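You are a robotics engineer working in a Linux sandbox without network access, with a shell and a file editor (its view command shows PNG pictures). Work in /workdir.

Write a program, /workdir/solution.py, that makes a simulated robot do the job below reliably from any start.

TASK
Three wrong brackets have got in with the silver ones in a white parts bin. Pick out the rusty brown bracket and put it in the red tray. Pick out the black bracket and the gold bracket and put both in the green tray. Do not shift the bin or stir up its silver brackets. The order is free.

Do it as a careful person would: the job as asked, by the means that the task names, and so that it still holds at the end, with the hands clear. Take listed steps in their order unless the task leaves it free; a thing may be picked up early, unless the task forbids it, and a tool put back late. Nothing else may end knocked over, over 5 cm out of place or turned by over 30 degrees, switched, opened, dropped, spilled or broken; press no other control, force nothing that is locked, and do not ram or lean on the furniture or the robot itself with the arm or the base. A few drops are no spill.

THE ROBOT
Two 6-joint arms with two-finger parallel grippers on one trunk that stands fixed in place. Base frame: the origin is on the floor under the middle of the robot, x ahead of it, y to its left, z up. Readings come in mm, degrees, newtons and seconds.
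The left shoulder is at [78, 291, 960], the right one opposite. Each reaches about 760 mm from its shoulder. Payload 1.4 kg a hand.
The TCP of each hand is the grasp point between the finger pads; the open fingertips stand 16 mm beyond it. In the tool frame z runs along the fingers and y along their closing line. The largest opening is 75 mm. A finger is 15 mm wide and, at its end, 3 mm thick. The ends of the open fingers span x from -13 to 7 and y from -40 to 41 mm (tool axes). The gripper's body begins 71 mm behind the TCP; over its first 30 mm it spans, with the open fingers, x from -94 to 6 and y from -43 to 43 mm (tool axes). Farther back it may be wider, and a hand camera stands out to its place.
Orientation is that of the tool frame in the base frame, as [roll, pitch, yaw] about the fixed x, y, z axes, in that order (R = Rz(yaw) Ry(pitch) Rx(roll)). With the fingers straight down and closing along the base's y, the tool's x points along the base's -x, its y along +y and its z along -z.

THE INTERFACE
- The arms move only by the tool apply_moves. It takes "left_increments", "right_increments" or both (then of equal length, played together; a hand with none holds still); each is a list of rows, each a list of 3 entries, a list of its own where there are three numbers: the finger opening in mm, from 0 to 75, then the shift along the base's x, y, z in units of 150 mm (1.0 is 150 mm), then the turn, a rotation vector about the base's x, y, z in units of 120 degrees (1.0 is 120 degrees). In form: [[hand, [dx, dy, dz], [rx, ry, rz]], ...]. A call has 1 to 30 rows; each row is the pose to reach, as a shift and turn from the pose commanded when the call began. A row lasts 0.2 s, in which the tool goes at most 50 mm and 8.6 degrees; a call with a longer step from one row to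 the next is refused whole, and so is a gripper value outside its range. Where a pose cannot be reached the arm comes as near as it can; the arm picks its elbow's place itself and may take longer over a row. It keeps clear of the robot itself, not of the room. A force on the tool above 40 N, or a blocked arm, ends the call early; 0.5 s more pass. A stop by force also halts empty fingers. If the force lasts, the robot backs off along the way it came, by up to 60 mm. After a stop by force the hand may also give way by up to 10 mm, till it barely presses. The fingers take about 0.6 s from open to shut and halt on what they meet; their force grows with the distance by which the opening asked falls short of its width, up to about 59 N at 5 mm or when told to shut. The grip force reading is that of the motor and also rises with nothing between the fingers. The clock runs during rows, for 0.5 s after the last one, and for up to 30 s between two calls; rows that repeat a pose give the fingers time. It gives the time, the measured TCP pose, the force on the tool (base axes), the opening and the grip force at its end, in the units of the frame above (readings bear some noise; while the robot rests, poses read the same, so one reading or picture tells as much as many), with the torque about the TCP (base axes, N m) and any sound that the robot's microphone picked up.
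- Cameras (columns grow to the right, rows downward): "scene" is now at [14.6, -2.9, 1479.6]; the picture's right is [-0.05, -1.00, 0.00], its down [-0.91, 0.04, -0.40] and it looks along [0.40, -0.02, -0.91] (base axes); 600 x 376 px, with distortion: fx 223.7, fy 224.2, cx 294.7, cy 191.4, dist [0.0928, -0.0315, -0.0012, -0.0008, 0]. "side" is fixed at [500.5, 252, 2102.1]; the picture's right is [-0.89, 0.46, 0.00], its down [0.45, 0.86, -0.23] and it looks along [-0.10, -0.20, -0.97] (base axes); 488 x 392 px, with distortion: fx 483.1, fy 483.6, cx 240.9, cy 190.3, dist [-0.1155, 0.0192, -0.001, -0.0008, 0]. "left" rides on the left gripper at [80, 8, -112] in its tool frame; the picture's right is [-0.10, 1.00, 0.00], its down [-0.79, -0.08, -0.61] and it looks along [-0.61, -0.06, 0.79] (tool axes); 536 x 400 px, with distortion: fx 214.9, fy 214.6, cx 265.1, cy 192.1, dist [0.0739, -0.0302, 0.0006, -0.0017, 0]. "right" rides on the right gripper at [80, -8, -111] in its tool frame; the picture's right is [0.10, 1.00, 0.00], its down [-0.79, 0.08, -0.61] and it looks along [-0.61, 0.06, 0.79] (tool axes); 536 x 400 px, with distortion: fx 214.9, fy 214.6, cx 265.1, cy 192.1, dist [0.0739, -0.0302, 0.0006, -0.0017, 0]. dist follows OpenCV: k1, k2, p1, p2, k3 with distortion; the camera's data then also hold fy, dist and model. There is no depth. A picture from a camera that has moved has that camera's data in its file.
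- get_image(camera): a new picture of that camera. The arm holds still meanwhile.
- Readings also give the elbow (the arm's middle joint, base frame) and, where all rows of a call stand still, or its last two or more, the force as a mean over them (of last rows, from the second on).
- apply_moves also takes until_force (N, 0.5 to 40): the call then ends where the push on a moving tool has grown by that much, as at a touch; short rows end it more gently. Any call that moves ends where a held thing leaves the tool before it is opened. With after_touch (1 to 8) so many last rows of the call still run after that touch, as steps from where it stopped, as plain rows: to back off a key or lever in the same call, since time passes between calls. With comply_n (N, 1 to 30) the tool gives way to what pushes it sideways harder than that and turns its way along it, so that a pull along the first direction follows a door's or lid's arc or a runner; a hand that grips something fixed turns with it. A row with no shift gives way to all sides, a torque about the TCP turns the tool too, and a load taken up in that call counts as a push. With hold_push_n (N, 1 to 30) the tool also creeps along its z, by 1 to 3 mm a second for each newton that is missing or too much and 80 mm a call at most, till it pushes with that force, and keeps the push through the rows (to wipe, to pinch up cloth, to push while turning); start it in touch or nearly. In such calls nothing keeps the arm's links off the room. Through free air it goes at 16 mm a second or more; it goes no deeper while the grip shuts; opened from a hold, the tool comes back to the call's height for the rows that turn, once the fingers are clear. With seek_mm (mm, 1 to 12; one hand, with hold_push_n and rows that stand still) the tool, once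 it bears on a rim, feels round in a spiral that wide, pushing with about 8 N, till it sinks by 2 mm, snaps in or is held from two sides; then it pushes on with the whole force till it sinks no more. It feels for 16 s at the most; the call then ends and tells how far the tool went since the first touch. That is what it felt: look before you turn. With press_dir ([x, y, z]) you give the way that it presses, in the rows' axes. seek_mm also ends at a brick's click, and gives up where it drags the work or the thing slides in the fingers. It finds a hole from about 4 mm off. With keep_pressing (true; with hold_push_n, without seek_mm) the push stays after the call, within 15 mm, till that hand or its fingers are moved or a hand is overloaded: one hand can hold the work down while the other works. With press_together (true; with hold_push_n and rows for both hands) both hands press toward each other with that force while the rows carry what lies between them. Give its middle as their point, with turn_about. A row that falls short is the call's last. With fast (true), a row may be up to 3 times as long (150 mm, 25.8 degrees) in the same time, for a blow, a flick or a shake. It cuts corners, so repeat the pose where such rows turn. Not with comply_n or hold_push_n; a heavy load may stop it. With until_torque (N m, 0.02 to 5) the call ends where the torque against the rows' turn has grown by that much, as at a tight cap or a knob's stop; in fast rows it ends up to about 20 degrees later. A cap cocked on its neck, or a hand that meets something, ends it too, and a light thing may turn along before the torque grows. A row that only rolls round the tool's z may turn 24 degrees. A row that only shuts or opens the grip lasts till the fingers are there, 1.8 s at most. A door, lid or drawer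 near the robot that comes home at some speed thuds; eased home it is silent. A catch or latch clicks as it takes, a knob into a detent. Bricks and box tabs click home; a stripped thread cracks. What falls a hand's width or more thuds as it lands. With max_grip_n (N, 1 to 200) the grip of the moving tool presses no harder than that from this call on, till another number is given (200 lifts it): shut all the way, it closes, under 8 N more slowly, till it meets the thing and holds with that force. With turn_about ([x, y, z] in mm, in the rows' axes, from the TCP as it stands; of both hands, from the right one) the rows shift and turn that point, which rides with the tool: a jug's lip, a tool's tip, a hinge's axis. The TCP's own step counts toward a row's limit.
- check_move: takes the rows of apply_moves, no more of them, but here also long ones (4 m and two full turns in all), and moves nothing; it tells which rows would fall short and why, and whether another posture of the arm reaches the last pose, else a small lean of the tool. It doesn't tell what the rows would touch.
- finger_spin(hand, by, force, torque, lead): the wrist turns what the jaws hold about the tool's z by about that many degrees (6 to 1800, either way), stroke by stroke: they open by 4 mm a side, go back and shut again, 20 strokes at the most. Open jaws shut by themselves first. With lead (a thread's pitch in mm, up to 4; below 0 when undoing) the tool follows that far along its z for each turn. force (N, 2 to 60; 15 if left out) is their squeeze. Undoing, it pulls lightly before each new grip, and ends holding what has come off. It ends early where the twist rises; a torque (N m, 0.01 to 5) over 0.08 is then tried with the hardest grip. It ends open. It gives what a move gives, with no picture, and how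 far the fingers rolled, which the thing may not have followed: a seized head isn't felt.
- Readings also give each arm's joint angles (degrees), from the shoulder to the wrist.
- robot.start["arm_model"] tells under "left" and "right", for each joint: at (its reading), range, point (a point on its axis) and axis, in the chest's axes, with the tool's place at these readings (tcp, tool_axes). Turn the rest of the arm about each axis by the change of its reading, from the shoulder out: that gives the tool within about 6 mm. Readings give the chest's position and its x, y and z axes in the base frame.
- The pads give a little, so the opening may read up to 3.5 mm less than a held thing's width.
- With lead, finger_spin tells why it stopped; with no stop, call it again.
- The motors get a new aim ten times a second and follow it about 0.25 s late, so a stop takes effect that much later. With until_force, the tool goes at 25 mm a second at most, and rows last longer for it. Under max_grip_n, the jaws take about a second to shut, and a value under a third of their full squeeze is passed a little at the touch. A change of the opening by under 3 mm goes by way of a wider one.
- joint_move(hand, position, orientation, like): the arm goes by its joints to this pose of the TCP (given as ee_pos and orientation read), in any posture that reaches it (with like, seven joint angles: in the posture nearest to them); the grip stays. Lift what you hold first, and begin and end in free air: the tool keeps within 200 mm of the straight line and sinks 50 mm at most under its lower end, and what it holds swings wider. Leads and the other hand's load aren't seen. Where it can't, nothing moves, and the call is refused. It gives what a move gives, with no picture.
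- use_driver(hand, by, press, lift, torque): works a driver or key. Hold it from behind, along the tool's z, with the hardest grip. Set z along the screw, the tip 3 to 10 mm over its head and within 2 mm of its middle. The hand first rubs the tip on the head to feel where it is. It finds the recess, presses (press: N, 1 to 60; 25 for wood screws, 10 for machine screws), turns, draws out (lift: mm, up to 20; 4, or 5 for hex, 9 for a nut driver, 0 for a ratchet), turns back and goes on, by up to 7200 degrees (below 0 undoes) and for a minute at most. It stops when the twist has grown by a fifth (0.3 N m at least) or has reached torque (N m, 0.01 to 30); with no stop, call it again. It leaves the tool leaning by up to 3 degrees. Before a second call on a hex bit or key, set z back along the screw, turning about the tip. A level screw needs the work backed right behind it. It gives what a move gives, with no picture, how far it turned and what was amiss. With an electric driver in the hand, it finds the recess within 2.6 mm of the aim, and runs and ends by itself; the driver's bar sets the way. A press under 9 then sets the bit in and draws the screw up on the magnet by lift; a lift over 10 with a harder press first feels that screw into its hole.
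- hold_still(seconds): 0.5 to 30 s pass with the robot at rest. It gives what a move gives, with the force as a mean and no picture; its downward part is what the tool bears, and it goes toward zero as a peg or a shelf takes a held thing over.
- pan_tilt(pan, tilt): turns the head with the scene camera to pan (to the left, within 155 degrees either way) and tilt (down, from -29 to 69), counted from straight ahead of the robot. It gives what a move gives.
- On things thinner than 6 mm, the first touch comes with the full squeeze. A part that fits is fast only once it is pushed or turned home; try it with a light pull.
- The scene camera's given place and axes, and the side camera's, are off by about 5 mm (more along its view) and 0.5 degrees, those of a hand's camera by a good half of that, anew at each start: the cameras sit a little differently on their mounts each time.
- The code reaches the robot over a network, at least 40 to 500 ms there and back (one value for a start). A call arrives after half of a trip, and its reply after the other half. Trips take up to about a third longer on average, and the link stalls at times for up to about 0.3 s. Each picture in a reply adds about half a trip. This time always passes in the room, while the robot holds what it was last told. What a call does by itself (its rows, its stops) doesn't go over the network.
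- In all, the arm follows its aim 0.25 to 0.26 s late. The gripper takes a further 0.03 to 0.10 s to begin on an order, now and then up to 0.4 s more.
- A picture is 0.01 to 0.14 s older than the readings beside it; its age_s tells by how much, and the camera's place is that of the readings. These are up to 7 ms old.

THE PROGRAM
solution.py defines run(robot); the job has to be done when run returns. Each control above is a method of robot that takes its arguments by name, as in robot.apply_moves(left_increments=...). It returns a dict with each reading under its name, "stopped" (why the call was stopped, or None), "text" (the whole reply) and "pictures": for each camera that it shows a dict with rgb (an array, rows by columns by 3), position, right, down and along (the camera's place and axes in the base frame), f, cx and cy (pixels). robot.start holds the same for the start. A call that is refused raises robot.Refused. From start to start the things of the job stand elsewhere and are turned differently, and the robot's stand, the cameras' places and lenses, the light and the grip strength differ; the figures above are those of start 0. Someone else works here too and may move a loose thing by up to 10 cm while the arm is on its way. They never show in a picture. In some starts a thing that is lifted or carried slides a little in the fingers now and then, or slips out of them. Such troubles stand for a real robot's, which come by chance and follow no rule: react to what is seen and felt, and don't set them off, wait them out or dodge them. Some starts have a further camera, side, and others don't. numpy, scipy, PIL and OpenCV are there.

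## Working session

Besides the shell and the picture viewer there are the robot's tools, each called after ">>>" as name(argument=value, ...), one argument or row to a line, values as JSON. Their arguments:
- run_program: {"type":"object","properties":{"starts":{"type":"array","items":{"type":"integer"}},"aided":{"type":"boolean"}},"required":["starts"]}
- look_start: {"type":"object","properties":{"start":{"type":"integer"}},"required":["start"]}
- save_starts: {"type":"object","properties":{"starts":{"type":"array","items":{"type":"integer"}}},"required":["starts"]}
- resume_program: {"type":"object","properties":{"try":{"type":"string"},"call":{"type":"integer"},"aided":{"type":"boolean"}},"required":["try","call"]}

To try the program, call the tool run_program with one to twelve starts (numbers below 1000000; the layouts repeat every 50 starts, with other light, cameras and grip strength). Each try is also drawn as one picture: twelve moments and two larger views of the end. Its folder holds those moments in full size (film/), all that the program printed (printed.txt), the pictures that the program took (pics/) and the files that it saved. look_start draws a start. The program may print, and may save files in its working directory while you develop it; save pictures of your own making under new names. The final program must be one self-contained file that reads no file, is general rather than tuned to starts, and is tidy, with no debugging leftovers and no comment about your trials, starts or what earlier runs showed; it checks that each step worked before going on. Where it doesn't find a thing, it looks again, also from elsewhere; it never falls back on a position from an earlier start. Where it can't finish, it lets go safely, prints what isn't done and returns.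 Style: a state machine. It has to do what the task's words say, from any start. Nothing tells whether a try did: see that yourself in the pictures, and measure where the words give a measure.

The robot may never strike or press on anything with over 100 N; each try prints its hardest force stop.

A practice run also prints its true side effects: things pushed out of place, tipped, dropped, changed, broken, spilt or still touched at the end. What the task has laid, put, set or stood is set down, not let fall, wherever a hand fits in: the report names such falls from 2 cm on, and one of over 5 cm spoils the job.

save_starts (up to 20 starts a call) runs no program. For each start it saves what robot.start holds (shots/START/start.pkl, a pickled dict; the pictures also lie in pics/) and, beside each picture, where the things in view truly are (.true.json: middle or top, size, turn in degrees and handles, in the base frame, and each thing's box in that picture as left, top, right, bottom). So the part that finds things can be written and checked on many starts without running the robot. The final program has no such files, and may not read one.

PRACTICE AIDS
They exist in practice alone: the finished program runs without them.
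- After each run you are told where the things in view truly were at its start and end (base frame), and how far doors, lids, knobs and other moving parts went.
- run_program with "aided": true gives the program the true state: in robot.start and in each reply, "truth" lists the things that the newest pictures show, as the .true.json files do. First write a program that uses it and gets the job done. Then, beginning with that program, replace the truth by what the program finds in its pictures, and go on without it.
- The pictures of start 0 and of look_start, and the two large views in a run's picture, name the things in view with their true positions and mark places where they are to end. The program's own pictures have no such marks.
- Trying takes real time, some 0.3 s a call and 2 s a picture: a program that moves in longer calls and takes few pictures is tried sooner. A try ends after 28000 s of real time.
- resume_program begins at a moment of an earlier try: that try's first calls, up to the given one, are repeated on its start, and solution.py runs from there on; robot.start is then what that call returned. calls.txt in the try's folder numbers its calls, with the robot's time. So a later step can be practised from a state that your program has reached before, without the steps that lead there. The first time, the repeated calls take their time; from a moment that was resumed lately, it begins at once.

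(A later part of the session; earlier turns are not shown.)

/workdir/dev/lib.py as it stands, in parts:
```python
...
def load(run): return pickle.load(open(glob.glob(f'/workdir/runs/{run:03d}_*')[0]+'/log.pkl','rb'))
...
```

```bash
cd /workdir; cat src/d_arm.py src/e_find.py
```

```text
# ---------------------------------------------------------------------------------------- arms

class Arm:
    """One arm: its kinematics, the friction and offsets of its joints, and its camera."""

    LAG = np.array([0.18, 0.8, 0.5, 0.38, 0.4, 0.33])     # how far a joint first trails its command
    OFFSET = np.array([0.8, 0.8, 0.8, 3.0, 3.0, 3.0])     # how far its reading may be off
    MARGIN = np.array([[10, 10, 22, 7, 10, 8], [10, 10, 10, 7, 10, 8]])     # kept from its two ends

    def __init__(self, robot, side):
        start, model = robot.start, robot.start["arm_model"][side]
        self.robot, self.side = robot, side
        self.listed = [i for i, (low, high) in enumerate(model["range"]) if high > low]
        chest = pose(start["chest position"], Rotation.from_matrix(np.transpose(start["chest axes"])).as_matrix())
        self.rest = np.array(model["at"])[self.listed]
        self.limits = np.array(model["range"])[self.listed].T + self.MARGIN * [[1], [-1]]
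        self.points = carry(chest, np.array(model["point"])[self.listed])
        axes = np.array(model["axis"])[self.listed] @ chest[:3, :3].T
        self.axes = axes / length(axes)[:, None]
        self.tool = chest @ pose(model["tcp"], Rotation.from_matrix(np.transpose(model["tool_axes"])).as_matrix())
        self.offset, self.aligned = np.zeros(6), False
        self.lag = {1: self.LAG.copy(), -1: -self.LAG}
        self.read(start)
        self.command, self.opening = self.joints.copy(), min(self.width, 75.0)
        self.lens = View(start["pictures"][side])
        self.stated_mount = self.mount = inverse(self.forward(self.joints)[0]) @ self.lens.pose
        self.finger_views, self.calibrated, self.load = [], False, None
        self.calibrate(self.lens)

    # Kinematics

    def forward(self, joints):
        """Tool pose and Jacobian (per degree) for one set of joint angles or for several."""
        frame = np.broadcast_to(np.eye(4), joints.shape[:-1] + (4, 4))
        origins, axes = [], []
        for i, (point, axis) in enumerate(zip(self.points, self.axes)):
            origins.append(frame[..., :3, :3] @ point + frame[..., :3, 3])
            axes.append(frame[..., :3, :3] @ axis)
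            swing = twist((joints[..., i, None] - self.rest[i]) * np.r_[0, 0, 0, axis])
            frame = frame @ pose(point) @ swing @ pose(-point)
        frame, origins, axes = frame @ self.tool, np.stack(origins, -2), np.stack(axes, -2)
        columns = np.concatenate([np.radians(np.cross(axes, frame[..., None, :3, 3] - origins)), axes], -1)
        return frame, np.swapaxes(columns, -1, -2)

    def solve(self, targets, guess, limited=True, rounds=25):
        """Joint angles that come nearest to tool poses, and by how much they miss them."""
        joints = np.broadcast_to(guess, targets.shape[:-2] + (6,)).copy()
        weights = np.array([1, 1, 1, 2, 2, 2.0])
        low, high = self.limits if limited else (-np.inf, np.inf)
        for _ in range(rounds):
            frames, jacobians = self.forward(joints)
            errors = (difference(targets, frames) * weights)[..., None]
            if np.abs(errors).max() < 0.01:
                break
            jacobians = jacobians * weights[:, None]
            pull = (np.swapaxes(jacobians, -1, -2) @ errors)[..., 0]
            jacobians *= ~(((joints <= low) & (pull < 0)) | ((joints >= high) & (pull > 0)))[..., None, :]
            across = np.swapaxes(jacobians, -1, -2)
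            steps = np.linalg.solve(across @ jacobians + 0.05 * np.eye(6), across @ errors)[..., 0]
            steps *= 20 / np.maximum(np.abs(steps).max(-1, keepdims=True), 20)
            joints = np.clip(joints + steps, low, high)
        return joints, length(errors[..., 0])

    def posture(self, targets, guess=None):
        """Joint readings at which the tool truly stands at these poses, and the misses."""
        stated = self.limits
        self.limits = stated + self.offset
        joints, misses = self.solve(targets, (self.joints if guess is None else guess) + self.offset)
        self.limits = stated
        return joints - self.offset, misses

    def reaches(self, targets):
        return self.posture(targets, self.rest)[1] < 0.5

    def bearing(self, point):
        """Direction from the arm's base to a point."""
        return heading(point[:2] - self.points[0, :2])

    @property
    def pose(self):
        """Where the tool truly is, as far as the camera has told."""
        return self.forward(self.joints + self.offset)[0]

    def extent(self):
        """Points of the hand and of what it holds, in the tool frame."""
        if self.load is None:
            return hand_points(self.width)
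        return np.concatenate([hand_points(self.width), carry(self.load, BRACKET.reshape(-1, 3))])

    def read(self, reply):
        axes = Rotation.from_euler("xyz", reply[f"{self.side}_orientation"], degrees=True).as_matrix()
        angles = np.array(reply[f"{self.side}_joint angles"])[self.listed]
        self.joints = self.solve(pose(reply[f"{self.side}_ee_pos"], axes), angles, limited=False)[0]
        self.width = reply[f"{self.side}_grip_width"]

    # Motion

    def move(self, *targets, pace=30.0, learn=True):
        """Go through tool poses in straight lines, at most pace mm a row; true if nothing stopped it."""
        path, last = [self.joints], self.pose
        for target in targets:
            step = difference(target, last)
            count = int(np.ceil(1.4 * max(length(step[:3]) / pace, length(step[3:]) / 6, 0.01)))
            shares = (1 - np.cos(np.pi * np.arange(1, count + 1) / count)) / 2
            path.extend(self.posture(stepped(last, shares[:, None] * step), path[-1])[0])
            last = target
        commands, way, turned = [], np.zeros(6), self.joints.copy()
        lead = self.command - self.joints
        for before, after in zip(path, path[1:]):
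            now = np.where(np.abs(after - before) > 0.02, np.sign(after - before), way)
            turned = np.where(now != way, before, turned)
            way = now
            lead = np.select([way > 0, way < 0], [self.lag[1], self.lag[-1]], lead)
            commands.append(after + lead)
        # The arm ignores steps under a millimetre; a last twitch of the wrist makes it take them up.
        way[5], turned[5] = 1, path[-1][5] - 0.5
        final = np.r_[commands[-1][:5], path[-1][5] + self.lag[1][5]]
        arrived = self.play(commands[:-1] + [final - (0, 0, 0, 0, 0, 1.3), final, final])
        if arrived and learn:
            trail = np.clip(self.command - self.joints, -3 * self.LAG, 3 * self.LAG)
            for sign, lag in self.lag.items():
                shown = (way == sign) & (sign * (self.joints - turned) > 0.1)
                lag[shown] += 0.6 * (trail - lag)[shown]
        return arrived

    def play(self, commands):
        """Send joint commands as rows of apply_moves; true if all of them ran."""
        rows = [self.command]
        for command in commands:
            step = difference(*self.forward(np.array([command, rows[-1]]))[0])
            count = int(max(length(step[:3]) / 44, length(step[3:]) / 7.6)) + 1
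            rows.extend(np.linspace(rows[-1], command, count + 1)[1:])
        for first in range(1, len(rows), 30):
            batch = np.array(rows[first:first + 30])
            steps = difference(self.forward(batch)[0], self.forward(self.command)[0])
            increments = [[self.opening, (step[:3] / 150).tolist(), (step[3:] / 120).tolist()] for step in steps]
            reply = self.robot.apply_moves(**{f"{self.side}_increments": increments})
            self.read(reply)
            if reply["stopped"] or any("out of reach" in key for key in reply):
                self.command = self.joints.copy()
                return False
            self.command = batch[-1]
        return True

    def set_opening(self, opening):
        self.opening = float(opening)
        self.play([self.command] * 4)

    # Camera

    def calibrate(self, view):
        """Find from the fingers' edges how the camera truly sits on the hand."""
        width = self.width
        self.finger_views.append((view, view.grey, lambda eye: finger_outline(width)))
        step, _, quality = fit_outlines(self.finger_views[-3:], lambda x: inverse(stepped(self.stated_mount, x)),
                                      np.array([3, 3, 3, 0.3, 0.3, 0.3]), (14, 8, 4, 2.5), 30)
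        if quality > 0.5:
            self.mount, self.calibrated = stepped(self.stated_mount, step), True
        return quality

    def dress(self, view):
        """Give a view this camera's true pose, and mark what the hand and its load cover."""
        view.pose, view.covered = self.pose @ self.mount, np.zeros_like(view.covered)
        to_camera = inverse(self.mount)
        levels = (FINGER_TIP, 0, -14, -30, -45)
        for side, span in itertools.product((-1, 1), zip(levels, levels[1:])):
            view.cover(carry(to_camera, np.concatenate([finger_section(self.width, side, z) for z in span])))
        view.covered[int(view.pixels(carry(to_camera, [[FINGER_FRONT, 0, -36]]))[0, 1]):] = 1
        if self.load is not None:
            view.cover(carry(to_camera @ self.load, grid((-22, 22), (-10, 10), (-9, 9))))
        return view

    def look(self):
        return self.dress(View(self.robot.get_image(camera=self.side)["pictures"][self.side]))

    def align(self, seen, height):
        """Correct the joint offsets so that a thing seen at this pose stands level at its height."""
        relative = inverse(self.pose) @ seen
        freedom = self.OFFSET / (4 if self.aligned else 1)

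        def errors(change):
            thing = self.forward(self.joints + self.offset + change)[0] @ relative
            return np.r_[np.degrees(thing[:2, 2]) / 0.1, (thing[2, 3] - height) / 0.2, change / freedom]

        self.offset = self.offset + least_squares(errors, np.zeros(6)).x
        self.aligned = True
        return self.pose @ relative


# ------------------------------------------------------------------- finding the bin and trays

WORK_RADIUS = 800.0     # nothing farther from the robot belongs to the job


def rim_level(name):
    return TABLE_Z + SHAPES[name].height


def spot_bins(view, centre, radius, levels=(0,)):
    """Rough poses of bright square rims with a darker inside near a point, the clearest first."""
    step, inward, half = 2.5, 3, round(np.mean(BIN.outer + BIN.inner) / 2.5)
    span = np.arange(-radius - 70, radius + 70, step)
    plane = np.stack([*np.meshgrid(span, span, indexing="ij"), np.zeros((len(span),) * 2)], -1)
    brightness, found = np.log(view.grey + 15), []
    for yaw, level in grid(np.arange(0, 90, 6), levels):
        frame = pose((*centre[:2], rim_level("bin") + level)) @ turn("z", yaw)
        pixels = view.project(plane, frame)
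        image, seen = cv2.GaussianBlur(sample(brightness, pixels), (0, 0), 0.8), view.sees(pixels)
        sides = []
        for axis, sign in itertools.product((0, 1), (-1, 1)):
            drop = np.clip(image - np.roll(image, sign * inward, axis), -0.15, 0.25)
            drop *= seen & np.roll(seen, sign * inward, axis)
            sides.append(np.roll(cv2.blur(drop, (41, 1) if axis == 0 else (1, 41)), -sign * half, axis))
        score = np.mean(sides, 0) + np.min(sides, 0) / 2
        score *= (length(plane) < radius) & (length(carry(frame, plane)[..., :2]) < WORK_RADIUS)
        best = np.unravel_index(score.argmax(), score.shape)
        found.append((score[best], frame @ pose(plane[best])))
    distinct = []
    for score, frame in sorted(found, key=lambda item: -item[0]):
        if score > 0.1 and all(length(frame[:2, 3] - other[:2, 3]) > 25 for other in distinct):
            distinct.append(frame)
    return distinct[:3]


def tray_colour(view, name):
    """How much of a tray's colour each pixel has, in grey levels."""
    red, green, blue = np.moveaxis(view.rgb, -1, 0)
    return red - np.maximum(green, blue) if name == "red" else green - np.maximum(red, blue)


def spot_tray(view, name):
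    """Rough pose of the red or the green tray from its patch of colour, or None."""
    red, green, blue = np.moveaxis(view.rgb, -1, 0)
    strong = tray_colour(view, name) > (0.35 if name == "red" else 0.16) * view.rgb.max(2) + 4
    if name == "red":
        strong &= green - blue < 0.25 * (red - blue)
    strong = cv2.morphologyEx((strong & (view.covered == 0)).astype(np.uint8), cv2.MORPH_OPEN, np.ones((2, 2)))
    best, best_misfit = None, 1.0
    for contour in cv2.findContours(strong, cv2.RETR_EXTERNAL, cv2.CHAIN_APPROX_NONE)[0]:
        if len(contour) < 24:
            continue
        patch = view.on_plane(cv2.convexHull(contour), TABLE_Z + TRAY.height / 2)[:, :2].astype(np.float32)
        middle, sides, yaw = cv2.minAreaRect(patch)
        misfit = abs(np.log(max(cv2.contourArea(patch), 1) / (4.8 * np.prod(TRAY.outer))))
        if misfit < best_misfit and length(middle) < WORK_RADIUS:
            best = pose((*middle, rim_level(name))) @ turn("z", yaw if sides[0] > sides[1] else yaw + 90)
            best_misfit = misfit
    return best


def fit_container(view, name, guess, reaches, tilt):
    """Pose of the bin or a tray from its edges near a guess, and the quality of that fit."""
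    if name == "bin":
        sighting = (view, view.grey, bin_outline)
    else:
        sighting = (view, tray_colour(view, name), tray_outline)
    start = inverse(view.pose) @ guess
    spread = np.array([20, 20, 2 + 3 * tilt, tilt, tilt, 15])
    step, count, quality = fit_outlines([sighting], lambda x: start @ twist(x), spread, reaches, 20)
    return guess @ twist(step), quality * min(count / 70, 1)


def measure_container(view, name, guess, tilt):
    """Exact pose of the bin or a tray in a hand camera's view, or None.

    The guess is tried first; tilt tells by how many degrees the view's pose may be off.
    """
    fits = [] if guess is None else [fit_container(view, name, guess, (6, 3, 2), tilt)]
    if not fits or fits[0][1] < 0.7 or tilt > 1:
        if name == "bin":
            centre = view.on_plane([view.centre - (0, 80)], rim_level(name))[0] if guess is None else guess[:3, 3]
            rough, yaws = spot_bins(view, centre, 130, (-20, 0, 20) if tilt > 1 else (0,)), (0, 90)
        else:
            rough, yaws = [spot_tray(view, name)], (0, 30, 60, 90, -60, -30)
        fits += [fit_container(view, name, frame @ turn("z", yaw), (12, 8, 5, 3, 2), tilt)
                 for frame in rough if frame is not None for yaw in yaws]
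    frame, quality = max(fits, key=lambda fit: fit[1], default=(None, 0))
    if quality < 0.5:
        return None
    return frame @ turn("z", 180) if guess is not None and frame[:3, 0] @ guess[:3, 0] < 0 else frame
```

```bash
cd /workdir; cat src/f_bracket.py src/g_plan.py src/h_job.py src/z_dev.py; cat dev/lib.py dev/truths.py
```

```text
# ------------------------------------------------------------------------ finding the brackets

# A Z bracket about its middle: foot, web and raised tab, with x along it and y across it.
BRACKET_WIDTH = 14.0
BRACKET = np.array([grid((-17, 0.75), (-7, 7), (-4.5, -3)), grid((-0.75, 0.75), (-7, 7), (-4.5, 4.5)),
                    grid((-0.75, 17), (-7, 7), (3, 4.5))])


def find_bracket(view, colour, name, frame):
    return None


# ------------------------------------------------------------------------------------ planning

CLEAR_Z = TABLE_Z + BIN.height + 24     # hands travel and look from above this level
HOVER = 11.0                            # last stop above a grip, with the fingertips over the bracket


def lowest(tools, points):
    return carry(tools, points)[..., 2].min(-1)


def wall_gaps(tools, points, places):
    """How near the points of each tool pose come to a wall of the bin or a tray."""
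    gaps = [SHAPES[name].wall_gap(carry(inverse(frame) @ tools, points)).min(-1) for name, frame in places.items()]
    return np.min(gaps + [np.full(len(tools), 50.0)], 0)


def plan_look(arm, points, distances, within=None, earlier=(), yaw=None):
    """A tool pose from which the hand camera shows these points best, or None.

    Within names a container and its pose, whose walls may hide the points. Earlier camera places
    are shunned, so that a second look is a different one.
    """
    middle = points.mean(0)
    bearing = arm.bearing(middle)
    tools = []
    for lean, spin in grid(range(-10, 41, 10), range(-75, 76, 15)):
        camera = turn("z", bearing) @ turn("y", -lean) @ turn("z", spin) @ DOWN @ arm.mount
        for distance, above in grid(distances, np.radians((16, 23, 30))):
            aside = pose((0, distance * np.sin(above), -distance * np.cos(above)))
            tools.append(pose(middle, camera[:3, :3]) @ aside @ inverse(arm.mount))
    tools = np.array(tools)
    tools = tools[lowest(tools, arm.extent()) > CLEAR_Z]
    tools = tools[arm.reaches(tools)] if len(tools) else tools
    if not len(tools):
        return None
    cameras = tools @ arm.mount
    eyes = cameras[:, :3, 3]
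    lens = arm.dress(arm.lens)
    shown = lens.sees(lens.pixels(carry(inverse(cameras), points)), border=15)
    if within is not None:
        shape, to_local = within[0], inverse(within[1])
        shown &= shape.shows(carry(to_local, points), carry(to_local, eyes)[:, None])
    rays = eyes - middle
    merit = shown.mean(1) + 0.3 * rays[:, 2] / length(rays) - length(rays) / 1000
    forward = -tools[:, :2, 0] + tools[:, :2, 2]
    merit -= np.abs((np.degrees(np.arctan2(forward[:, 1], forward[:, 0]))
                     - (bearing if yaw is None else yaw) + 180) % 360 - 180) / 500
    for eye in earlier:
        merit -= 0.5 * np.clip(1 - length(eyes - eye) / 90, 0, 1)
    return tools[merit.argmax()]


@dataclass
class Grip:
    """How to take a bracket: the tool's pose in the bracket's frame, and the fingers' opening."""
    relative: np.ndarray
    opening: float
    merit: float


def plan_grip(arm, bracket, places, others=()):
    """The best grip across a bracket's web that this arm reaches and that clears the walls, or None."""
    upright = abs(bracket[2, 2]) > abs(bracket[2, 1])
    across = bracket[:3, 1 if upright else 2]
    bottom = lowest(bracket, BRACKET.reshape(-1, 3))
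    best = None
    for opening in (23.0, 19.0):
        fingers, tools, costs = finger_points(opening), [], []
        for flip, tilt, roll in grid((-90, 90), range(-10, 46, 5), (0, -10, 10, -20, 20)):
            facing = turn("z", heading(across) + flip)
            tool = facing @ turn("x", roll) @ turn("y", -tilt) @ DOWN
            tip = carry(tool, [[FINGER_FRONT if tilt >= 0 else FINGER_BACK[1][-1], 0, FINGER_TIP]])[0]
            for ahead in (-3, -6, 1):
                spot = bracket[:3, 3] + ahead * facing[:3, 0] - tip
                tools.append(pose((*spot[:2], bottom + 1.8 - lowest(tool, fingers)), tool[:3, :3]))
                costs.append(abs(tilt - 20) / 10 + abs(roll) / 3 + abs(ahead + 3) / 3 + (23 - opening) / 4)
        tools = np.array(tools)
        gaps = wall_gaps(tools, hand_points(opening), places)
        for other in others:
            distances = length(carry(tools, fingers[fingers[:, 2] > 2])[:, :, None] - other)
            gaps = np.minimum(gaps, distances.min((1, 2)) + 1)
        merits = 2 * np.minimum(gaps, 3) - costs
        merits[(gaps < 0) | ~arm.reaches(tools) | ~arm.reaches(raised(tools, 35))] = -np.inf
        if merits.max() > (-np.inf if best is None else best.merit):
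            best = Grip(inverse(bracket) @ tools[merits.argmax()], opening, merits.max())
    return best


def plan_release(arm, grip, bracket, name, places, spots):
    """Tool pose, in the tray's frame, that sets the held bracket down at one of these spots, or None.

    The bracket's pose is the one it was picked up in: it is set down as nearly so as the arm can.
    """
    tray, load = places[name], inverse(grip.relative)
    held = pose(axes=(bracket @ grip.relative)[:3, :3])
    held = turn("z", -heading(held[:3, 1]) + 90) @ held
    points = np.concatenate([hand_points(grip.opening), carry(load, BRACKET.reshape(-1, 3))])
    tools, costs = [], []
    for spot in carry(tray, spots):
        bearing = arm.bearing(spot)
        for yaw, lean in grid(range(-60, 61, 15), range(-20, 31, 5)):
            tool = turn("z", bearing + yaw) @ turn("y", -lean) @ held
            position = spot - (tool @ load)[:3, 3]
            tools.append(pose((*position[:2], spot[2] + 1.0 - lowest(tool, points)), tool[:3, :3]))
            costs.append(abs(yaw) / 30 + abs(lean) / 3)
    tools = np.array(tools)
    gaps = wall_gaps(tools, points, places)
    merits = np.minimum(gaps, 9) - costs
    merits[(gaps < 2) | ~arm.reaches(tools) | ~arm.reaches(raised(tools, 30))] = -np.inf
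    return inverse(tray) @ tools[merits.argmax()] if merits.max() > -np.inf else None


# ------------------------------------------------------------------------------------- the job

class Job:
    """The state machine: each state is a method that returns the next one, or None at the end."""

    def __init__(self, robot):
        self.robot = robot
        self.arms = [Arm(robot, side) for side in ("left", "right")]
        self.arm = None                     # the arm at work; the other one is parked
        self.places = {}                    # poses of the bin and the trays
        self.brackets = {}                  # where each bracket was last seen: container and pose in it
        self.sorted, self.attempts = set(), dict.fromkeys(DESTINATION, 0)
        self.colour = self.grip = None      # the bracket being worked on
        self.front = robot.start["head pan, tilt"][0]

    def run(self):
        state = self.survey
        while state is not None:
            state = state()

    # States

    def survey(self):
        """Find the bin and both trays."""
        for arm in self.arms:
            self.park(arm)
        centre = carry(turn("z", self.front), [[450, 0, TABLE_Z]])[0]
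        view = self.head_view(centre)
        for name in ("red", "green"):
            tray = spot_tray(view, name)
            if tray is not None:
                self.places[name] = tray
        for rough in spot_bins(view, centre, 350):
            self.places["bin"] = rough
            return self.choose
        return self.finish

    def choose(self):
        """Take on the next bracket, with the arm that is best placed for its tray."""
        waiting = [colour for colour in DESTINATION if colour not in self.sorted and self.attempts[colour] < 3]
        if not waiting:
            return self.finish
        self.colour = waiting[0]
        self.attempts[self.colour] += 1
        ends = [self.places[name][:2, 3] for name in ("bin", DESTINATION[self.colour]) if name in self.places]
        self.use(min(self.arms, key=lambda arm: (length(np.array(ends) - arm.points[0, :2]) ** 6).sum()))
        return self.inspect

    def inspect(self):
        """Look into the bin for the bracket."""
        self.arm.set_opening(23)
        if not self.arm.aligned:
            self.look_into("bin", (260, 300))
        view = self.look_into("bin")
        if view is None:
            return self.choose
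        for colour in DESTINATION:
            bracket = find_bracket(view, colour, "bin", self.places["bin"])
            if bracket is not None and colour not in self.sorted:
                self.brackets[colour] = ("bin", inverse(self.places["bin"]) @ bracket)
        return self.pick if self.colour in self.brackets else self.choose

    def pick(self):
        """Lower the fingers round the bracket, close them and lift it."""
        arm, (name, relative) = self.arm, self.brackets[self.colour]
        self.grip = plan_grip(arm, self.places[name] @ relative, self.places)
        if self.grip is None:
            return self.choose
        goal = relative @ self.grip.relative
        arm.set_opening(self.grip.opening)
        self.travel(raised(self.places[name] @ goal, 33))
        self.measure(arm.look(), name)
        if not (self.steer(name, goal, HOVER, 0.9) and self.steer(name, goal, 0, 1.5)):
            self.rise()
            return self.choose
        arm.set_opening(0)
        arm.load = inverse(self.grip.relative)
        print("closed", arm.width)
        self.rise()
        print("lifted", arm.width)
        return self.deliver if arm.width > 4 else self.drop

    def drop(self):
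        self.arm.load = None
        print("dropped", self.colour)
        self.rise()
        self.arm.set_opening(23)
        self.arm.look()
        self.look_into("bin")
        self.look_into(DESTINATION[self.colour])
        self.attempts[self.colour] = 9
        return self.choose

    def deliver(self):
        """Carry the bracket to its tray and set it down there."""
        arm, name = self.arm, DESTINATION[self.colour]
        if self.look_into(name) is None or arm.width < 4:
            return self.drop
        along = {"rusty": 0, "black": -19, "gold": 19}[self.colour]
        source, relative = self.brackets[self.colour]
        goal = plan_release(arm, self.grip, self.places[source] @ relative, name, self.places,
                            [[along, 0, -TRAY.depth]])
        self.travel(raised(self.places[name] @ goal, 36))
        self.steer(name, goal, 36, 3)
        if arm.width < 4:
            return self.drop
        arm.move(self.places[name] @ goal, pace=8, learn=False)
        self.measure(arm.look(), name)
        print("set", difference(arm.pose, self.places[name] @ goal), arm.width)
        arm.set_opening(self.grip.opening)
        arm.load = None
        self.rise()
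        self.look_into(name)
        self.sorted.add(self.colour)
        return self.choose

    def finish(self):
        self.use(None)
        self.head_view(self.places["bin"][:3, 3])
        for colour in DESTINATION:
            if colour not in self.sorted:
                print(f"Not done: the {colour} bracket is not in the {DESTINATION[colour]} tray.")

    # Moves

    def use(self, arm):
        if self.arm is not None and self.arm is not arm:
            self.rise()
            self.park(self.arm)
        self.arm = arm

    def park(self, arm):
        """Fold an arm back, high and to its own side of the work."""
        work = carry(turn("z", self.front), [[450, 0, 0]])[0]
        bearing = arm.bearing(work) + (50 if arm.side == "left" else -50)
        arm.move(pose((*arm.points[0, :2], TABLE_Z + 240)) @ turn("z", bearing) @ pose((220, 0, 0)) @ DOWN)

    def rise(self):
        """Lift the hand straight up to the travel level."""
        missing = CLEAR_Z - lowest(self.arm.pose, self.arm.extent())
        return missing < 2 or self.arm.move(raised(self.arm.pose, missing), pace=15)

    def travel(self, target):
        """Go to a pose by way of the travel level."""
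        above = raised(target, max(CLEAR_Z - lowest(target, self.arm.extent()), 0))
        return self.rise() and self.arm.move(above, target)

    def steer(self, name, goal, height, tolerance):
        """Bring the tool to a height over a goal in a container, checking by camera."""
        for _ in range(4):
            self.arm.move(raised(self.places[name] @ goal, height), pace=8)
            if not self.measure(self.arm.look(), name):
                return False
            error = difference(self.arm.pose, raised(self.places[name] @ goal, height))
            print("steer", name, height, error)
            if abs(error[:3] @ self.arm.pose[:3, 1]) < tolerance and length(error[:3]) < tolerance + 0.7:
                return True
        return False

    # Looks

    def head_view(self, point):
        """A picture from the head, turned toward a point."""
        head = self.robot.start["pictures"]["scene"]["position"]
        tilt = np.degrees(np.arctan2(head[2] - point[2], length(point[:2])))
        self.robot.pan_tilt(pan=heading(point), tilt=float(np.clip(tilt, 30, 68)))
        return View(self.robot.get_image(camera="scene")["pictures"]["scene"])

    def measure(self, view, name):
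        """Update a container's place, and the arm's offsets, from a hand camera's view."""
        arm = self.arm
        frame = measure_container(view, name, self.places.get(name), 1.0 if arm.aligned else 5.0)
        if frame is None:
            return False
        self.places[name] = arm.align(frame, rim_level(name))
        arm.dress(view)
        return True

    def look_into(self, name, distances=(130, 150, 175, 200), earlier=()):
        """Take the hand camera over a container and measure it; gives the view, or None."""
        shape, frame = SHAPES[name], self.places[name]
        floor = grid(np.linspace(-1, 1, 7), np.linspace(-1, 1, 7), (1,)) * (*shape.floor, 4 - shape.depth)
        points = carry(frame, np.concatenate([floor, around(rectangle(shape.outer, 0.1), 12)[0]]))
        yaw = self.arm.bearing(frame[:3, 3])
        if name == "bin":
            yaw += (heading(frame[:3, 0]) - self.front + 45) % 90 - 45 + self.front - yaw
        target = plan_look(self.arm, points, distances, (shape, frame), earlier, yaw)
        if target is None or not self.travel(target):
            return None
        view = self.arm.look()
        if self.arm.load is None and len(self.arm.finger_views) < 3:
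            self.arm.calibrate(view)
            self.arm.dress(view)
        return view if self.measure(view, name) else None


def run(robot):
    Job(robot).run()


# ================================================================= development harness
import pickle, traceback, time
np.set_printoptions(precision=2, suppress=True, linewidth=200, floatmode="fixed")
LOG, TRUTH = [], {}


class Proxy:
    def __init__(self, robot):
        self.robot, self.start, self.Refused = robot, robot.start, robot.Refused
        LOG.append(dict(call="start", r=self.start)); self.note(self.start)

    def note(self, r):
        for t in r.get("truth") or []:
            if t["name"] != "steel bracket" and t["centre"][0] < 900: TRUTH[t["name"]] = t

    def __getattr__(self, name):
        def call(**kw):
            r = getattr(self.robot, name)(**kw)
            LOG.append(dict(call=name, kw=kw, r=r)); self.note(r)
            if r.get("stopped") or any("reach" in k for k in r): print("  !!", len(LOG) - 1, name, r.get("stopped"), [(k, r[k]) for k in r if "reach" in k], r["text"][:300])
            return r
        return call


def _wrap_state(name):
    f = getattr(Job, name)
    def g(self):
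        clock = [e["r"]["clock"] for e in LOG if "clock" in e["r"]][-1]
        print(f"[{len(LOG)} t={clock}] {name} {self.colour} {self.arm and self.arm.side}")
        return f(self)
    setattr(Job, name, g)


for _n in ("survey", "choose", "inspect", "pick", "drop", "deliver", "confirm", "search", "review", "finish"):
    if hasattr(Job, _n): _wrap_state(_n)

_measure = Job.measure
def _m(self, view, name):
    before = self.places.get(name)
    ok = _measure(self, view, name)
    LOG[-1].setdefault("seen", []).append(dict(name=name, ok=ok, side=self.arm.side, view_pose=view.pose.copy(), frame=self.places.get(name), covered=np.packbits(view.covered),
        mount=self.arm.mount, tool=self.arm.pose, offset=self.arm.offset.copy(), width=self.arm.width, colour=self.colour, load=self.arm.load, truth=dict(TRUTH)))
    if ok and before is not None:
        q = fit_container(view, name, self.places[name], (2,), 1)[1]
        print(f"    {len(LOG)-1} {name} q={q:.2f} moved", difference(self.places[name], before)[[0, 1, 5]], "offset", self.arm.offset)
    elif not ok: print(f"    {len(LOG)-1} {name} NOT MEASURED")
    return ok
Job.measure = _m

if STUB:
    def find_bracket(view, colour, name, frame):
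        b = TRUTH["white parts bin"]; t = TRUTH[{"rusty": "rusty bracket", "black": "black bracket", "gold": "yellow zinc bracket"}[colour]]
        B = pose((*b["centre"][:2], 846)) @ turn("z", b["yaw"] + 90)
        if B[:3, 0] @ frame[:3, 0] < -0.7: B = B @ turn("z", 180)
        if B[:3, 0] @ frame[:3, 0] < 0.7: print("bin axes differ from truth"); B = B @ turn("z", 90 * np.sign(B[:3, 1] @ frame[:3, 0]))
        rel = inverse(B) @ pose((*t["centre"][:2], 824.5)) @ turn("z", t["yaw"])
        return frame @ rel if length(rel[:2, 3]) < 70 else None


def run(robot):
    try:
        job = Job(Proxy(robot)); job.run()
        print("lags", [(a.lag[1], a.lag[-1]) for a in job.arms])
    except Exception:
        print(traceback.format_exc())
    pickle.dump(LOG, open("log.pkl", "wb"))
import glob, os, sys, pickle, json
import numpy as np
np.set_printoptions(precision=2,suppress=True,linewidth=220,floatmode='fixed')
_src=''.join(open(f).read() for f in sorted(glob.glob('/workdir/src/[a-y]_*.py')))
open('/workdir/dev/main.py','w').write(_src)
sys.path.insert(0,'/workdir/dev')
from main import *
import main
from mont import mont
class Fake:
    def __init__(s,start): s.start=start
def shot(n): return pickle.load(open(f'/workdir/shots/{n}/start.pkl','rb'))
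def load(run): return pickle.load(open(glob.glob(f'/workdir/runs/{run:03d}_*')[0]+'/log.pkl','rb'))
def view_of(e,k=-1):
    v=View(list(e['r']['pictures'].values())[0])
    if e.get('seen'):
        s=e['seen'][k]; v.pose=s['view_pose']; v.covered=np.unpackbits(s['covered'])[:v.grey.size].reshape(v.grey.shape)
    return v
def draw(v,name=None,frame=None,scale=2,label='',gamma=1.0):
    im=cv2.resize((255*(v.rgb[...,::-1]/255)**gamma).astype(np.uint8),None,fx=scale,fy=scale,interpolation=cv2.INTER_CUBIC)
    if name:
        P=(bin_outline if name=='bin' else tray_outline)(carry(inverse(frame),[v.eye])[0])[0]
        uv=v.project(P,frame)
        for u,s in zip(uv,v.sees(uv)): cv2.circle(im,tuple(((u+.5)*scale-.5).round().astype(int)),1,(255,0,255) if s else (255,255,0),-1)
    cv2.putText(im,label,(3,16),0,.6,(0,0,255),2)
    return im
import json,glob,sys,pickle,os
def truth(n):
    out=[]
    for f in glob.glob(f'/workdir/shots/{n}/pics/*.true.json'):
        for t in json.load(open(f))['things']:
            k=(t['name'],tuple(t['centre']))
            if k not in [(a['name'],tuple(a['centre'])) for a in out]: out.append(t)
    return out
if __name__=='__main__':
  for n in sorted(int(x) for x in os.listdir('/workdir/shots')):
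    T=truth(n); s=pickle.load(open(f'/workdir/shots/{n}/start.pkl','rb'))
    print(n, list(s['pictures']), s['left_ee_pos'], s['right_ee_pos'], s['head pan, tilt'], s['chest position'])
    for t in sorted(T,key=lambda t:t['name']):
        if t['name']!='steel bracket': print('   ',t['name'],t['centre'],t['size'],t['yaw'],t['tilt'],t['foot_top_z'])
```

```bash
cd /workdir; cat dev/t8.py; tail -60 solution.py; cat runs/009_start7/printed.txt | head -70; python - <<'E'
import pickle
s=pickle.load(open('shots/7/start.pkl','rb'))
print(s['arm_model'])
E
```

```text
from lib import *
def series(run):
    L=load(run); A={h:Arm(Fake(L[0]['r']),h) for h in ('left','right')}
    out=[]
    for i,e in enumerate(L):
        if e['call']!='apply_moves': continue
        h='left' if 'left_increments' in e['kw'] else 'right'; a=A[h]
        rows=e['kw'][h+'_increments']; c0=a.forward(a.command)[0]
        T=stepped(c0,np.array([np.r_[np.array(r[1])*150,np.array(r[2])*120] for r in rows]))
        qc=a.solve(T,a.command,limited=False)[0]; q0=a.joints.copy(); cprev=a.command.copy()
        a.read(e['r']); a.command=qc[-1] if not e['r']['stopped'] else a.joints.copy()
        out.append(dict(i=i,h=h,q0=q0,c0=cprev,qc=qc,q1=a.joints.copy(),r=e['r'],arm=a,opening=rows[-1][0]))
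    return out
if __name__=='__main__':
  for s in series(int(sys.argv[1])):
    print(f"{s['i']:3d} {s['h'][0]} n={len(s['qc']):2d} dcmd",s['qc'][-1]-s['c0'],'dq',s['q1']-s['q0'],'lag',s['qc'][-1]-s['q1'],s['r'][s['h']+'_contact_force'])
def _wrap_state(name):
    f = getattr(Job, name)
    def g(self):
        clock = [e["r"]["clock"] for e in LOG if "clock" in e["r"]][-1]
        print(f"[{len(LOG)} t={clock}] {name} {self.colour} {self.arm and self.arm.side}")
        return f(self)
    setattr(Job, name, g)


for _n in ("survey", "choose", "inspect", "pick", "drop", "deliver", "confirm", "search", "review", "finish"):
    if hasattr(Job, _n): _wrap_state(_n)

_measure = Job.measure
def _m(self, view, name):
    before = self.places.get(name)
    ok = _measure(self, view, name)
    LOG[-1].setdefault("seen", []).append(dict(name=name, ok=ok, side=self.arm.side, view_pose=view.pose.copy(), frame=self.places.get(name), covered=np.packbits(view.covered),
        mount=self.arm.mount, tool=self.arm.pose, offset=self.arm.offset.copy(), width=self.arm.width, colour=self.colour, load=self.arm.load, truth=dict(TRUTH)))
    if ok and before is not None:
        q = fit_container(view, name, self.places[name], (2,), 1)[1]
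        print(f"    {len(LOG)-1} {name} q={q:.2f} moved", difference(self.places[name], before)[[0, 1, 5]], "offset", self.arm.offset)
    elif not ok: print(f"    {len(LOG)-1} {name} NOT MEASURED")
    return ok
Job.measure = _m

if STUB:
    def find_bracket(view, colour, name, frame):
        b = TRUTH["white parts bin"]; t = TRUTH[{"rusty": "rusty bracket", "black": "black bracket", "gold": "yellow zinc bracket"}[colour]]
        B = pose((*b["centre"][:2], 846)) @ turn("z", b["yaw"] + 90)
        if B[:3, 0] @ frame[:3, 0] < -0.7: B = B @ turn("z", 180)
        if B[:3, 0] @ frame[:3, 0] < 0.7: print("bin axes differ from truth"); B = B @ turn("z", 90 * np.sign(B[:3, 1] @ frame[:3, 0]))
        rel = inverse(B) @ pose((*t["centre"][:2], 824.5)) @ turn("z", t["yaw"])
        return frame @ rel if length(rel[:2, 3]) < 70 else None


def run(robot):
    try:
        job = Job(Proxy(robot)); job.run()
        print("lags", [(a.lag[1], a.lag[-1]) for a in job.arms])
    except Exception:
        print(traceback.format_exc())
    pickle.dump(LOG, open("log.pkl", "wb"))

def run(robot):
    job = Job(Proxy(robot)); rng = np.random.default_rng(0)
    for a, home in ((job.arms[0], pose((424, 20, 900)) @ turn("y", -20) @ DOWN), (job.arms[1], pose((521, 47, 900)) @ turn("y", -30) @ DOWN)):
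        for b in job.arms: job.park(b)
        a.opening = 23
        def go(T, pace, tag):
            a.move(T, pace=pace); print(tag, difference(a.pose, T), "lag", a.command - a.joints)
        go(raised(home, 30), 30, "long ")
        for k in range(5):
            go(raised(home, 11), 8, "hover")
            for j in range(3):
                T = stepped(home, rng.normal(size=6) * [1, 1, 1, .2, .2, .2])
                go(raised(T, 11), 8, "small")
            go(T, 8, "down ")
            go(stepped(home, np.r_[rng.normal(size=3) * 3 + [0, 0, 33], 0, 0, 0]), 15, "up   ")
        print(a.lag)
    pickle.dump(LOG, open("log.pkl", "wb"))
long  [-0.50  1.60  0.60 -0.28  0.30  0.20] lag [ 0.45  0.69 -0.61  0.08  0.45  0.26]
hover [-0.90  0.20 -2.40  0.28  0.20 -0.10] lag [ 0.26  0.39  0.29 -0.31  0.20  0.31]
small [ 1.67  1.04  3.66  0.07 -0.10  0.16] lag [-0.04 -0.87  0.46 -0.73  0.13  0.36]
small [-0.30 -0.15  2.10 -0.12  0.02 -0.05] lag [-0.11 -0.69  0.60 -0.65 -0.28  0.35]
small [ 0.72  0.02 -0.75 -0.14 -0.09 -0.04] lag [ 0.37 -0.73  0.29 -0.14  0.25  0.45]
down  [ 0.82 -0.48  1.25 -0.14 -0.29 -0.14] lag [ 0.33  0.61  0.38 -0.09  0.18  0.56]
up    [-0.73 -2.23 -1.21 -0.38  0.10  0.26] lag [-0.27  0.46 -0.04 -0.13 -0.10 -0.01]
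hover [-1.50 -0.00 -0.90  0.29 -0.10 -0.10] lag [ 0.11  0.66 -0.09  0.02 -0.11  0.14]
small [-0.17  1.37 -1.05 -0.09 -0.02 -0.12] lag [-0.06  0.92 -0.77  0.33 -0.06  0.41]
small [-0.08 -0.04 -0.52  0.10 -0.06 -0.10] lag [ 0.15 -0.75 -0.02  0.07 -0.22  0.39]
small [-0.04  0.39 -0.86 -0.15 -0.08  0.04] lag [-0.06  1.00 -1.01  0.26 -0.04  0.36]
down  [-0.44 -1.21  0.44  0.13  0.12 -0.06] lag [ 0.01  0.52  0.59 -0.47 -0.04  0.26]
up    [ 1.42 -1.52 -0.64 -0.37 -0.30  0.06] lag [ 0.01  0.60 -0.62  0.39  0.04  0.21]
hover [-0.80  0.00 -1.30  0.09  0.20  0.13] lag [-0.04 -0.86  0.28 -0.33 -0.02  0.05]
small [ 0.85 -1.48  0.93 -0.04 -0.20 -0.13] lag [-0.19  0.42 -0.04  0.01 -0.16  0.17]
small [ 0.10  0.78  0.04 -0.04 -0.30 -0.13] lag [-0.12 -0.41 -0.36  0.27 -0.23  0.36]
small [ 0.99 -0.39 -0.03 -0.33  0.04  0.16] lag [ 0.22 -0.49 -0.25  0.19  0.24  0.18]
down  [-0.31 -0.10  1.07 -0.14  0.04 -0.17] lag [ 0.18  0.66 -0.11 -0.00  0.32  0.37]
up    [ 0.61  1.31 -0.42  0.18 -0.10  0.17] lag [ 0.27  0.54 -0.43  0.23  0.10  0.30]
hover [-1.20 -0.10 -0.30 -0.00  0.00  0.10] lag [-0.24  0.72 -0.49  0.16 -0.18  0.10]
small [-0.61  0.87  0.76  0.06  0.13  0.01] lag [-0.14  0.65 -0.36 -0.06  0.19  0.21]
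small [ 0.50 -1.15  0.12 -0.11 -0.07 -0.13] lag [ 0.17 -0.71 -0.11  0.15  0.19  0.26]
small [-0.08  1.16 -0.93  0.09 -0.10  0.10] lag [-0.11  0.80 -0.90  0.40 -0.29  0.23]
down  [-0.98 -2.04  1.06 -0.10  0.20 -0.37] lag [ 0.00  0.55  0.33 -0.29  0.01  0.35]
up    [ 0.90 -0.56 -1.43 -0.00  0.10  0.20] lag [ 0.04 -1.04 -0.36  0.21  0.19  0.13]
hover [ 0.90 -0.20  1.70 -0.00 -0.20 -0.00] lag [-0.12  0.61  0.49 -0.32  0.07  0.24]
small [ 0.78 -1.93  1.52 -0.35 -0.05  0.13] lag [ 0.04 -1.06  0.95 -0.47  0.37 -0.01]
small [-0.61 -1.07  2.33 -0.04 -0.05  0.03] lag [-0.28 -0.93  0.77 -0.70 -0.14 -0.10]
small [ 2.34 -1.61  0.14 -0.10 -0.30  0.06] lag [-0.24  0.21  0.16 -0.48 -0.25 -0.07]
down  [ 0.34  0.39  0.94 -0.19 -0.31 -0.27] lag [-0.18 -0.53  0.07  0.04 -0.07  0.28]
up    [-0.11  2.02 -1.62  0.19  0.10  0.07] lag [ 0.21  0.52 -0.70  0.50  0.24  0.26]
{1: array([0.15, 0.46, 0.28, 0.39, 0.26, 0.21]), -1: array([-0.22, -0.70, -0.46, -0.17, -0.09, -0.33])}
long  [-3.90 -2.10  1.90  1.88 -2.31  0.74] lag [ 0.32 -2.64  5.27 -2.81  0.38  0.32]
hover [-19.80 -13.40 -32.00  -3.80   4.13   0.33] lag [-0.00 -2.69  4.98 -2.59  0.03  0.08]
small [-19.92 -13.48 -34.52  -3.53   3.94   0.74] lag [-0.03 -0.34 -0.87  0.38 -0.02  0.31]
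small [-18.51 -10.12 -23.60  -2.86   3.29   0.69] lag [-0.18 -1.32  2.18 -1.22 -0.28  0.22]
small [-4.52  2.46  2.64  1.81 -2.07  1.06] lag [-0.17  0.21 -1.13  0.47 -0.02  0.29]
down  [-15.43  -7.75 -14.47  -2.03   2.10   0.78] lag [-0.19  0.23  1.25 -0.60  0.03  0.40]
up    [-4.52  1.00 -2.39  1.80 -2.01  0.78] lag [-0.06 -0.04 -1.16  0.38  0.26  0.11]
hover [-21.40 -13.20 -40.60  -4.01   4.60   0.66] lag [-0.14 -0.21  0.40 -0.32  0.01  0.15]
small [-21.38 -15.76 -42.23  -4.46   5.48   0.49] lag [-0.11 -1.52  2.70 -1.62  0.22  0.16]
small [-1.56 -0.12 -1.19  1.43 -1.88  0.64] lag [-0.07 -0.50 -0.27  0.10 -0.06  0.23]
small [-15.83 -11.12 -25.34  -2.52   2.99   0.64] lag [ 0.20  1.32 -1.49  0.43  0.17  0.36]
down  [-15.54 -12.83 -37.84  -3.71   4.45   0.27] lag [-0.04 -0.79  1.37 -0.68  0.19  0.35]
up    [-32.06 -25.62 -62.39  -6.73   7.78   0.53] lag [-0.17 -0.54  1.49 -1.01  0.05  0.26]
hover [-0.80 -2.30  2.50  1.37 -1.71  0.22] lag [-0.03 -0.93  0.29 -0.35  0.09  0.22]
small [-13.69 -10.00 -25.18  -2.34   2.35   0.57] lag [ 0.08  0.78 -0.61  0.39 -0.06  0.38]
small [ 1.21  0.51  3.18  1.72 -2.10  0.32] lag [-0.06 -1.36  1.18 -0.66 -0.02  0.26]
small [-13.31 -11.92 -34.20  -3.15   3.46   0.43] lag [ 0.18 -0.67  0.88 -0.37 -0.04  0.50]
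down  [ 0.70  2.49 10.30  1.57 -1.85  0.11] lag [ 0.03 -1.33  2.80 -1.52 -0.09  0.14]
up    [-0.25  1.94  9.06  3.10 -3.84  0.76] lag [-0.22 -1.18  2.00 -1.10  0.05  0.12]
hover [-18.70 -16.70 -37.80  -3.90   4.72   0.31] lag [-0.06 -0.82  2.46 -1.43  0.09  0.22]
small [-1.25 -1.92 -0.67  1.62 -2.29  0.50] lag [-0.02 -0.20 -0.73  0.26  0.03  0.25]
small [-16.42 -12.85 -34.93  -3.26   3.83   0.43] lag [ 0.10  0.37 -1.01  0.49  0.02  0.32]
small [-21.20 -17.06 -43.31  -4.45   5.37   0.44] lag [ 0.08 -0.07  0.17 -0.27  0.13  0.36]
down  [-12.79  -8.25 -19.81  -2.20   2.65   0.49] lag [-0.09 -0.15  0.53 -0.60  0.11  0.44]
up    [-35.47 -29.67 -74.86  -7.34   8.74   0.53] lag [ 0.13  0.04  0.18 -0.04  0.12  0.23]
hover [-18.80 -14.90 -39.10  -3.80   4.42   0.24] lag [-0.18 -0.40  0.76 -0.61  0.05  0.13]
small [ 0.67 -0.56  0.81  0.98 -1.60  0.47] lag [-0.11 -1.12  1.77 -1.15 -0.06  0.45]
small [-20.35 -16.62 -45.22  -3.98   4.70   0.35] lag [-0.13  1.44 -3.47  2.15 -0.01  0.31]
small [-16.98 -16.69 -33.63  -3.79   4.63   0.11] lag [ 0.10 -1.72  2.45 -1.38  0.10  0.36]
down  [-3.19 -2.70 -7.03 -0.33  0.29  0.07] lag [ 0.12 -0.89  1.56 -0.91 -0.06  0.26]
up    [ 1.47  0.41  9.96  3.26 -3.95  0.57] lag [ 0.23 -0.59  0.75 -0.42  0.11  0.20]
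{1: array([ 0.19,  0.86,  0.10, -0.42, -0.04,  0.24]), -1: array([-0.12, -0.68,  1.18, -0.91, -0.03, -0.33])}
{'left': {'at': [29.15, 12.25, 0.0, 86.52, 81.06, 89.53, 28.91], 'range': [[-148.0, 173.0], [-88.0, 118.0], [0.0, 0.0], [2.0, 175.0], [-88.0, 88.0], [2.0, 178.0], [-118.0, 118.0]], 'point': [[60.0, 300.0, -40.9], [77.5, 290.2, 0.0], [77.5, 290.2, 0.0], [126.4, 263.0, 258.0], [345.8, 140.5, 280.0], [380.5, 121.2, 206.1], [346.0, 140.1, 170.7]], 'axis': [[0.0, 0.0, -1.0], [0.4871, 0.8733, 0.0], [0.0, 0.0, 0.0], [0.4871, 0.8733, 0.0], [0.4871, 0.8733, 0.0], [0.8733, -0.4871, 0.0031], [0.0013, 0.0087, 1.0]], 'slides': [False, False, False, False, False, False, False], 'tcp': [301.8, 139.2, 39.7], 'tool_axes': [[-1.0, 0.0043, 0.0013], [0.0043, 1.0, -0.0087], [-0.0013, -0.0087, -1.0]]}, 'right': {'at': [40.54, 9.45, 0.0, 90.01, 80.4, 90.27, 40.31], 'range': [[-148.0, 173.0], [-88.0, 118.0], [0.0, 0.0], [2.0, 175.0], [-88.0, 88.0], [2.0, 178.0], [-118.0, 118.0]], 'point': [[60.0, -300.0, -40.9], [75.2, -287.0, 0.0], [75.2, -287.0, 0.0], [108.1, -258.8, 260.4], [299.3, -95.3, 279.3], [329.4, -69.6, 205.4], [299.6, -95.3, 170.0]], 'axis': [[0.0, 0.0, 1.0], [-0.65, 0.76, 0.0], [0.0, 0.0, 0.0], [-0.65, 0.76, 0.0], [-0.65, 0.76, 0.0], [-0.76, -0.65, -0.0024], [0.0049, -0.002, -1.0]], 'slides': [False, False, False, False, False, False, False], 'tcp': [256.2, -95.7, 38.8], 'tool_axes': [[-1.0, -0.004, -0.0049], [-0.004, 1.0, -0.002], [0.0049, -0.002, -1.0]]}}
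```

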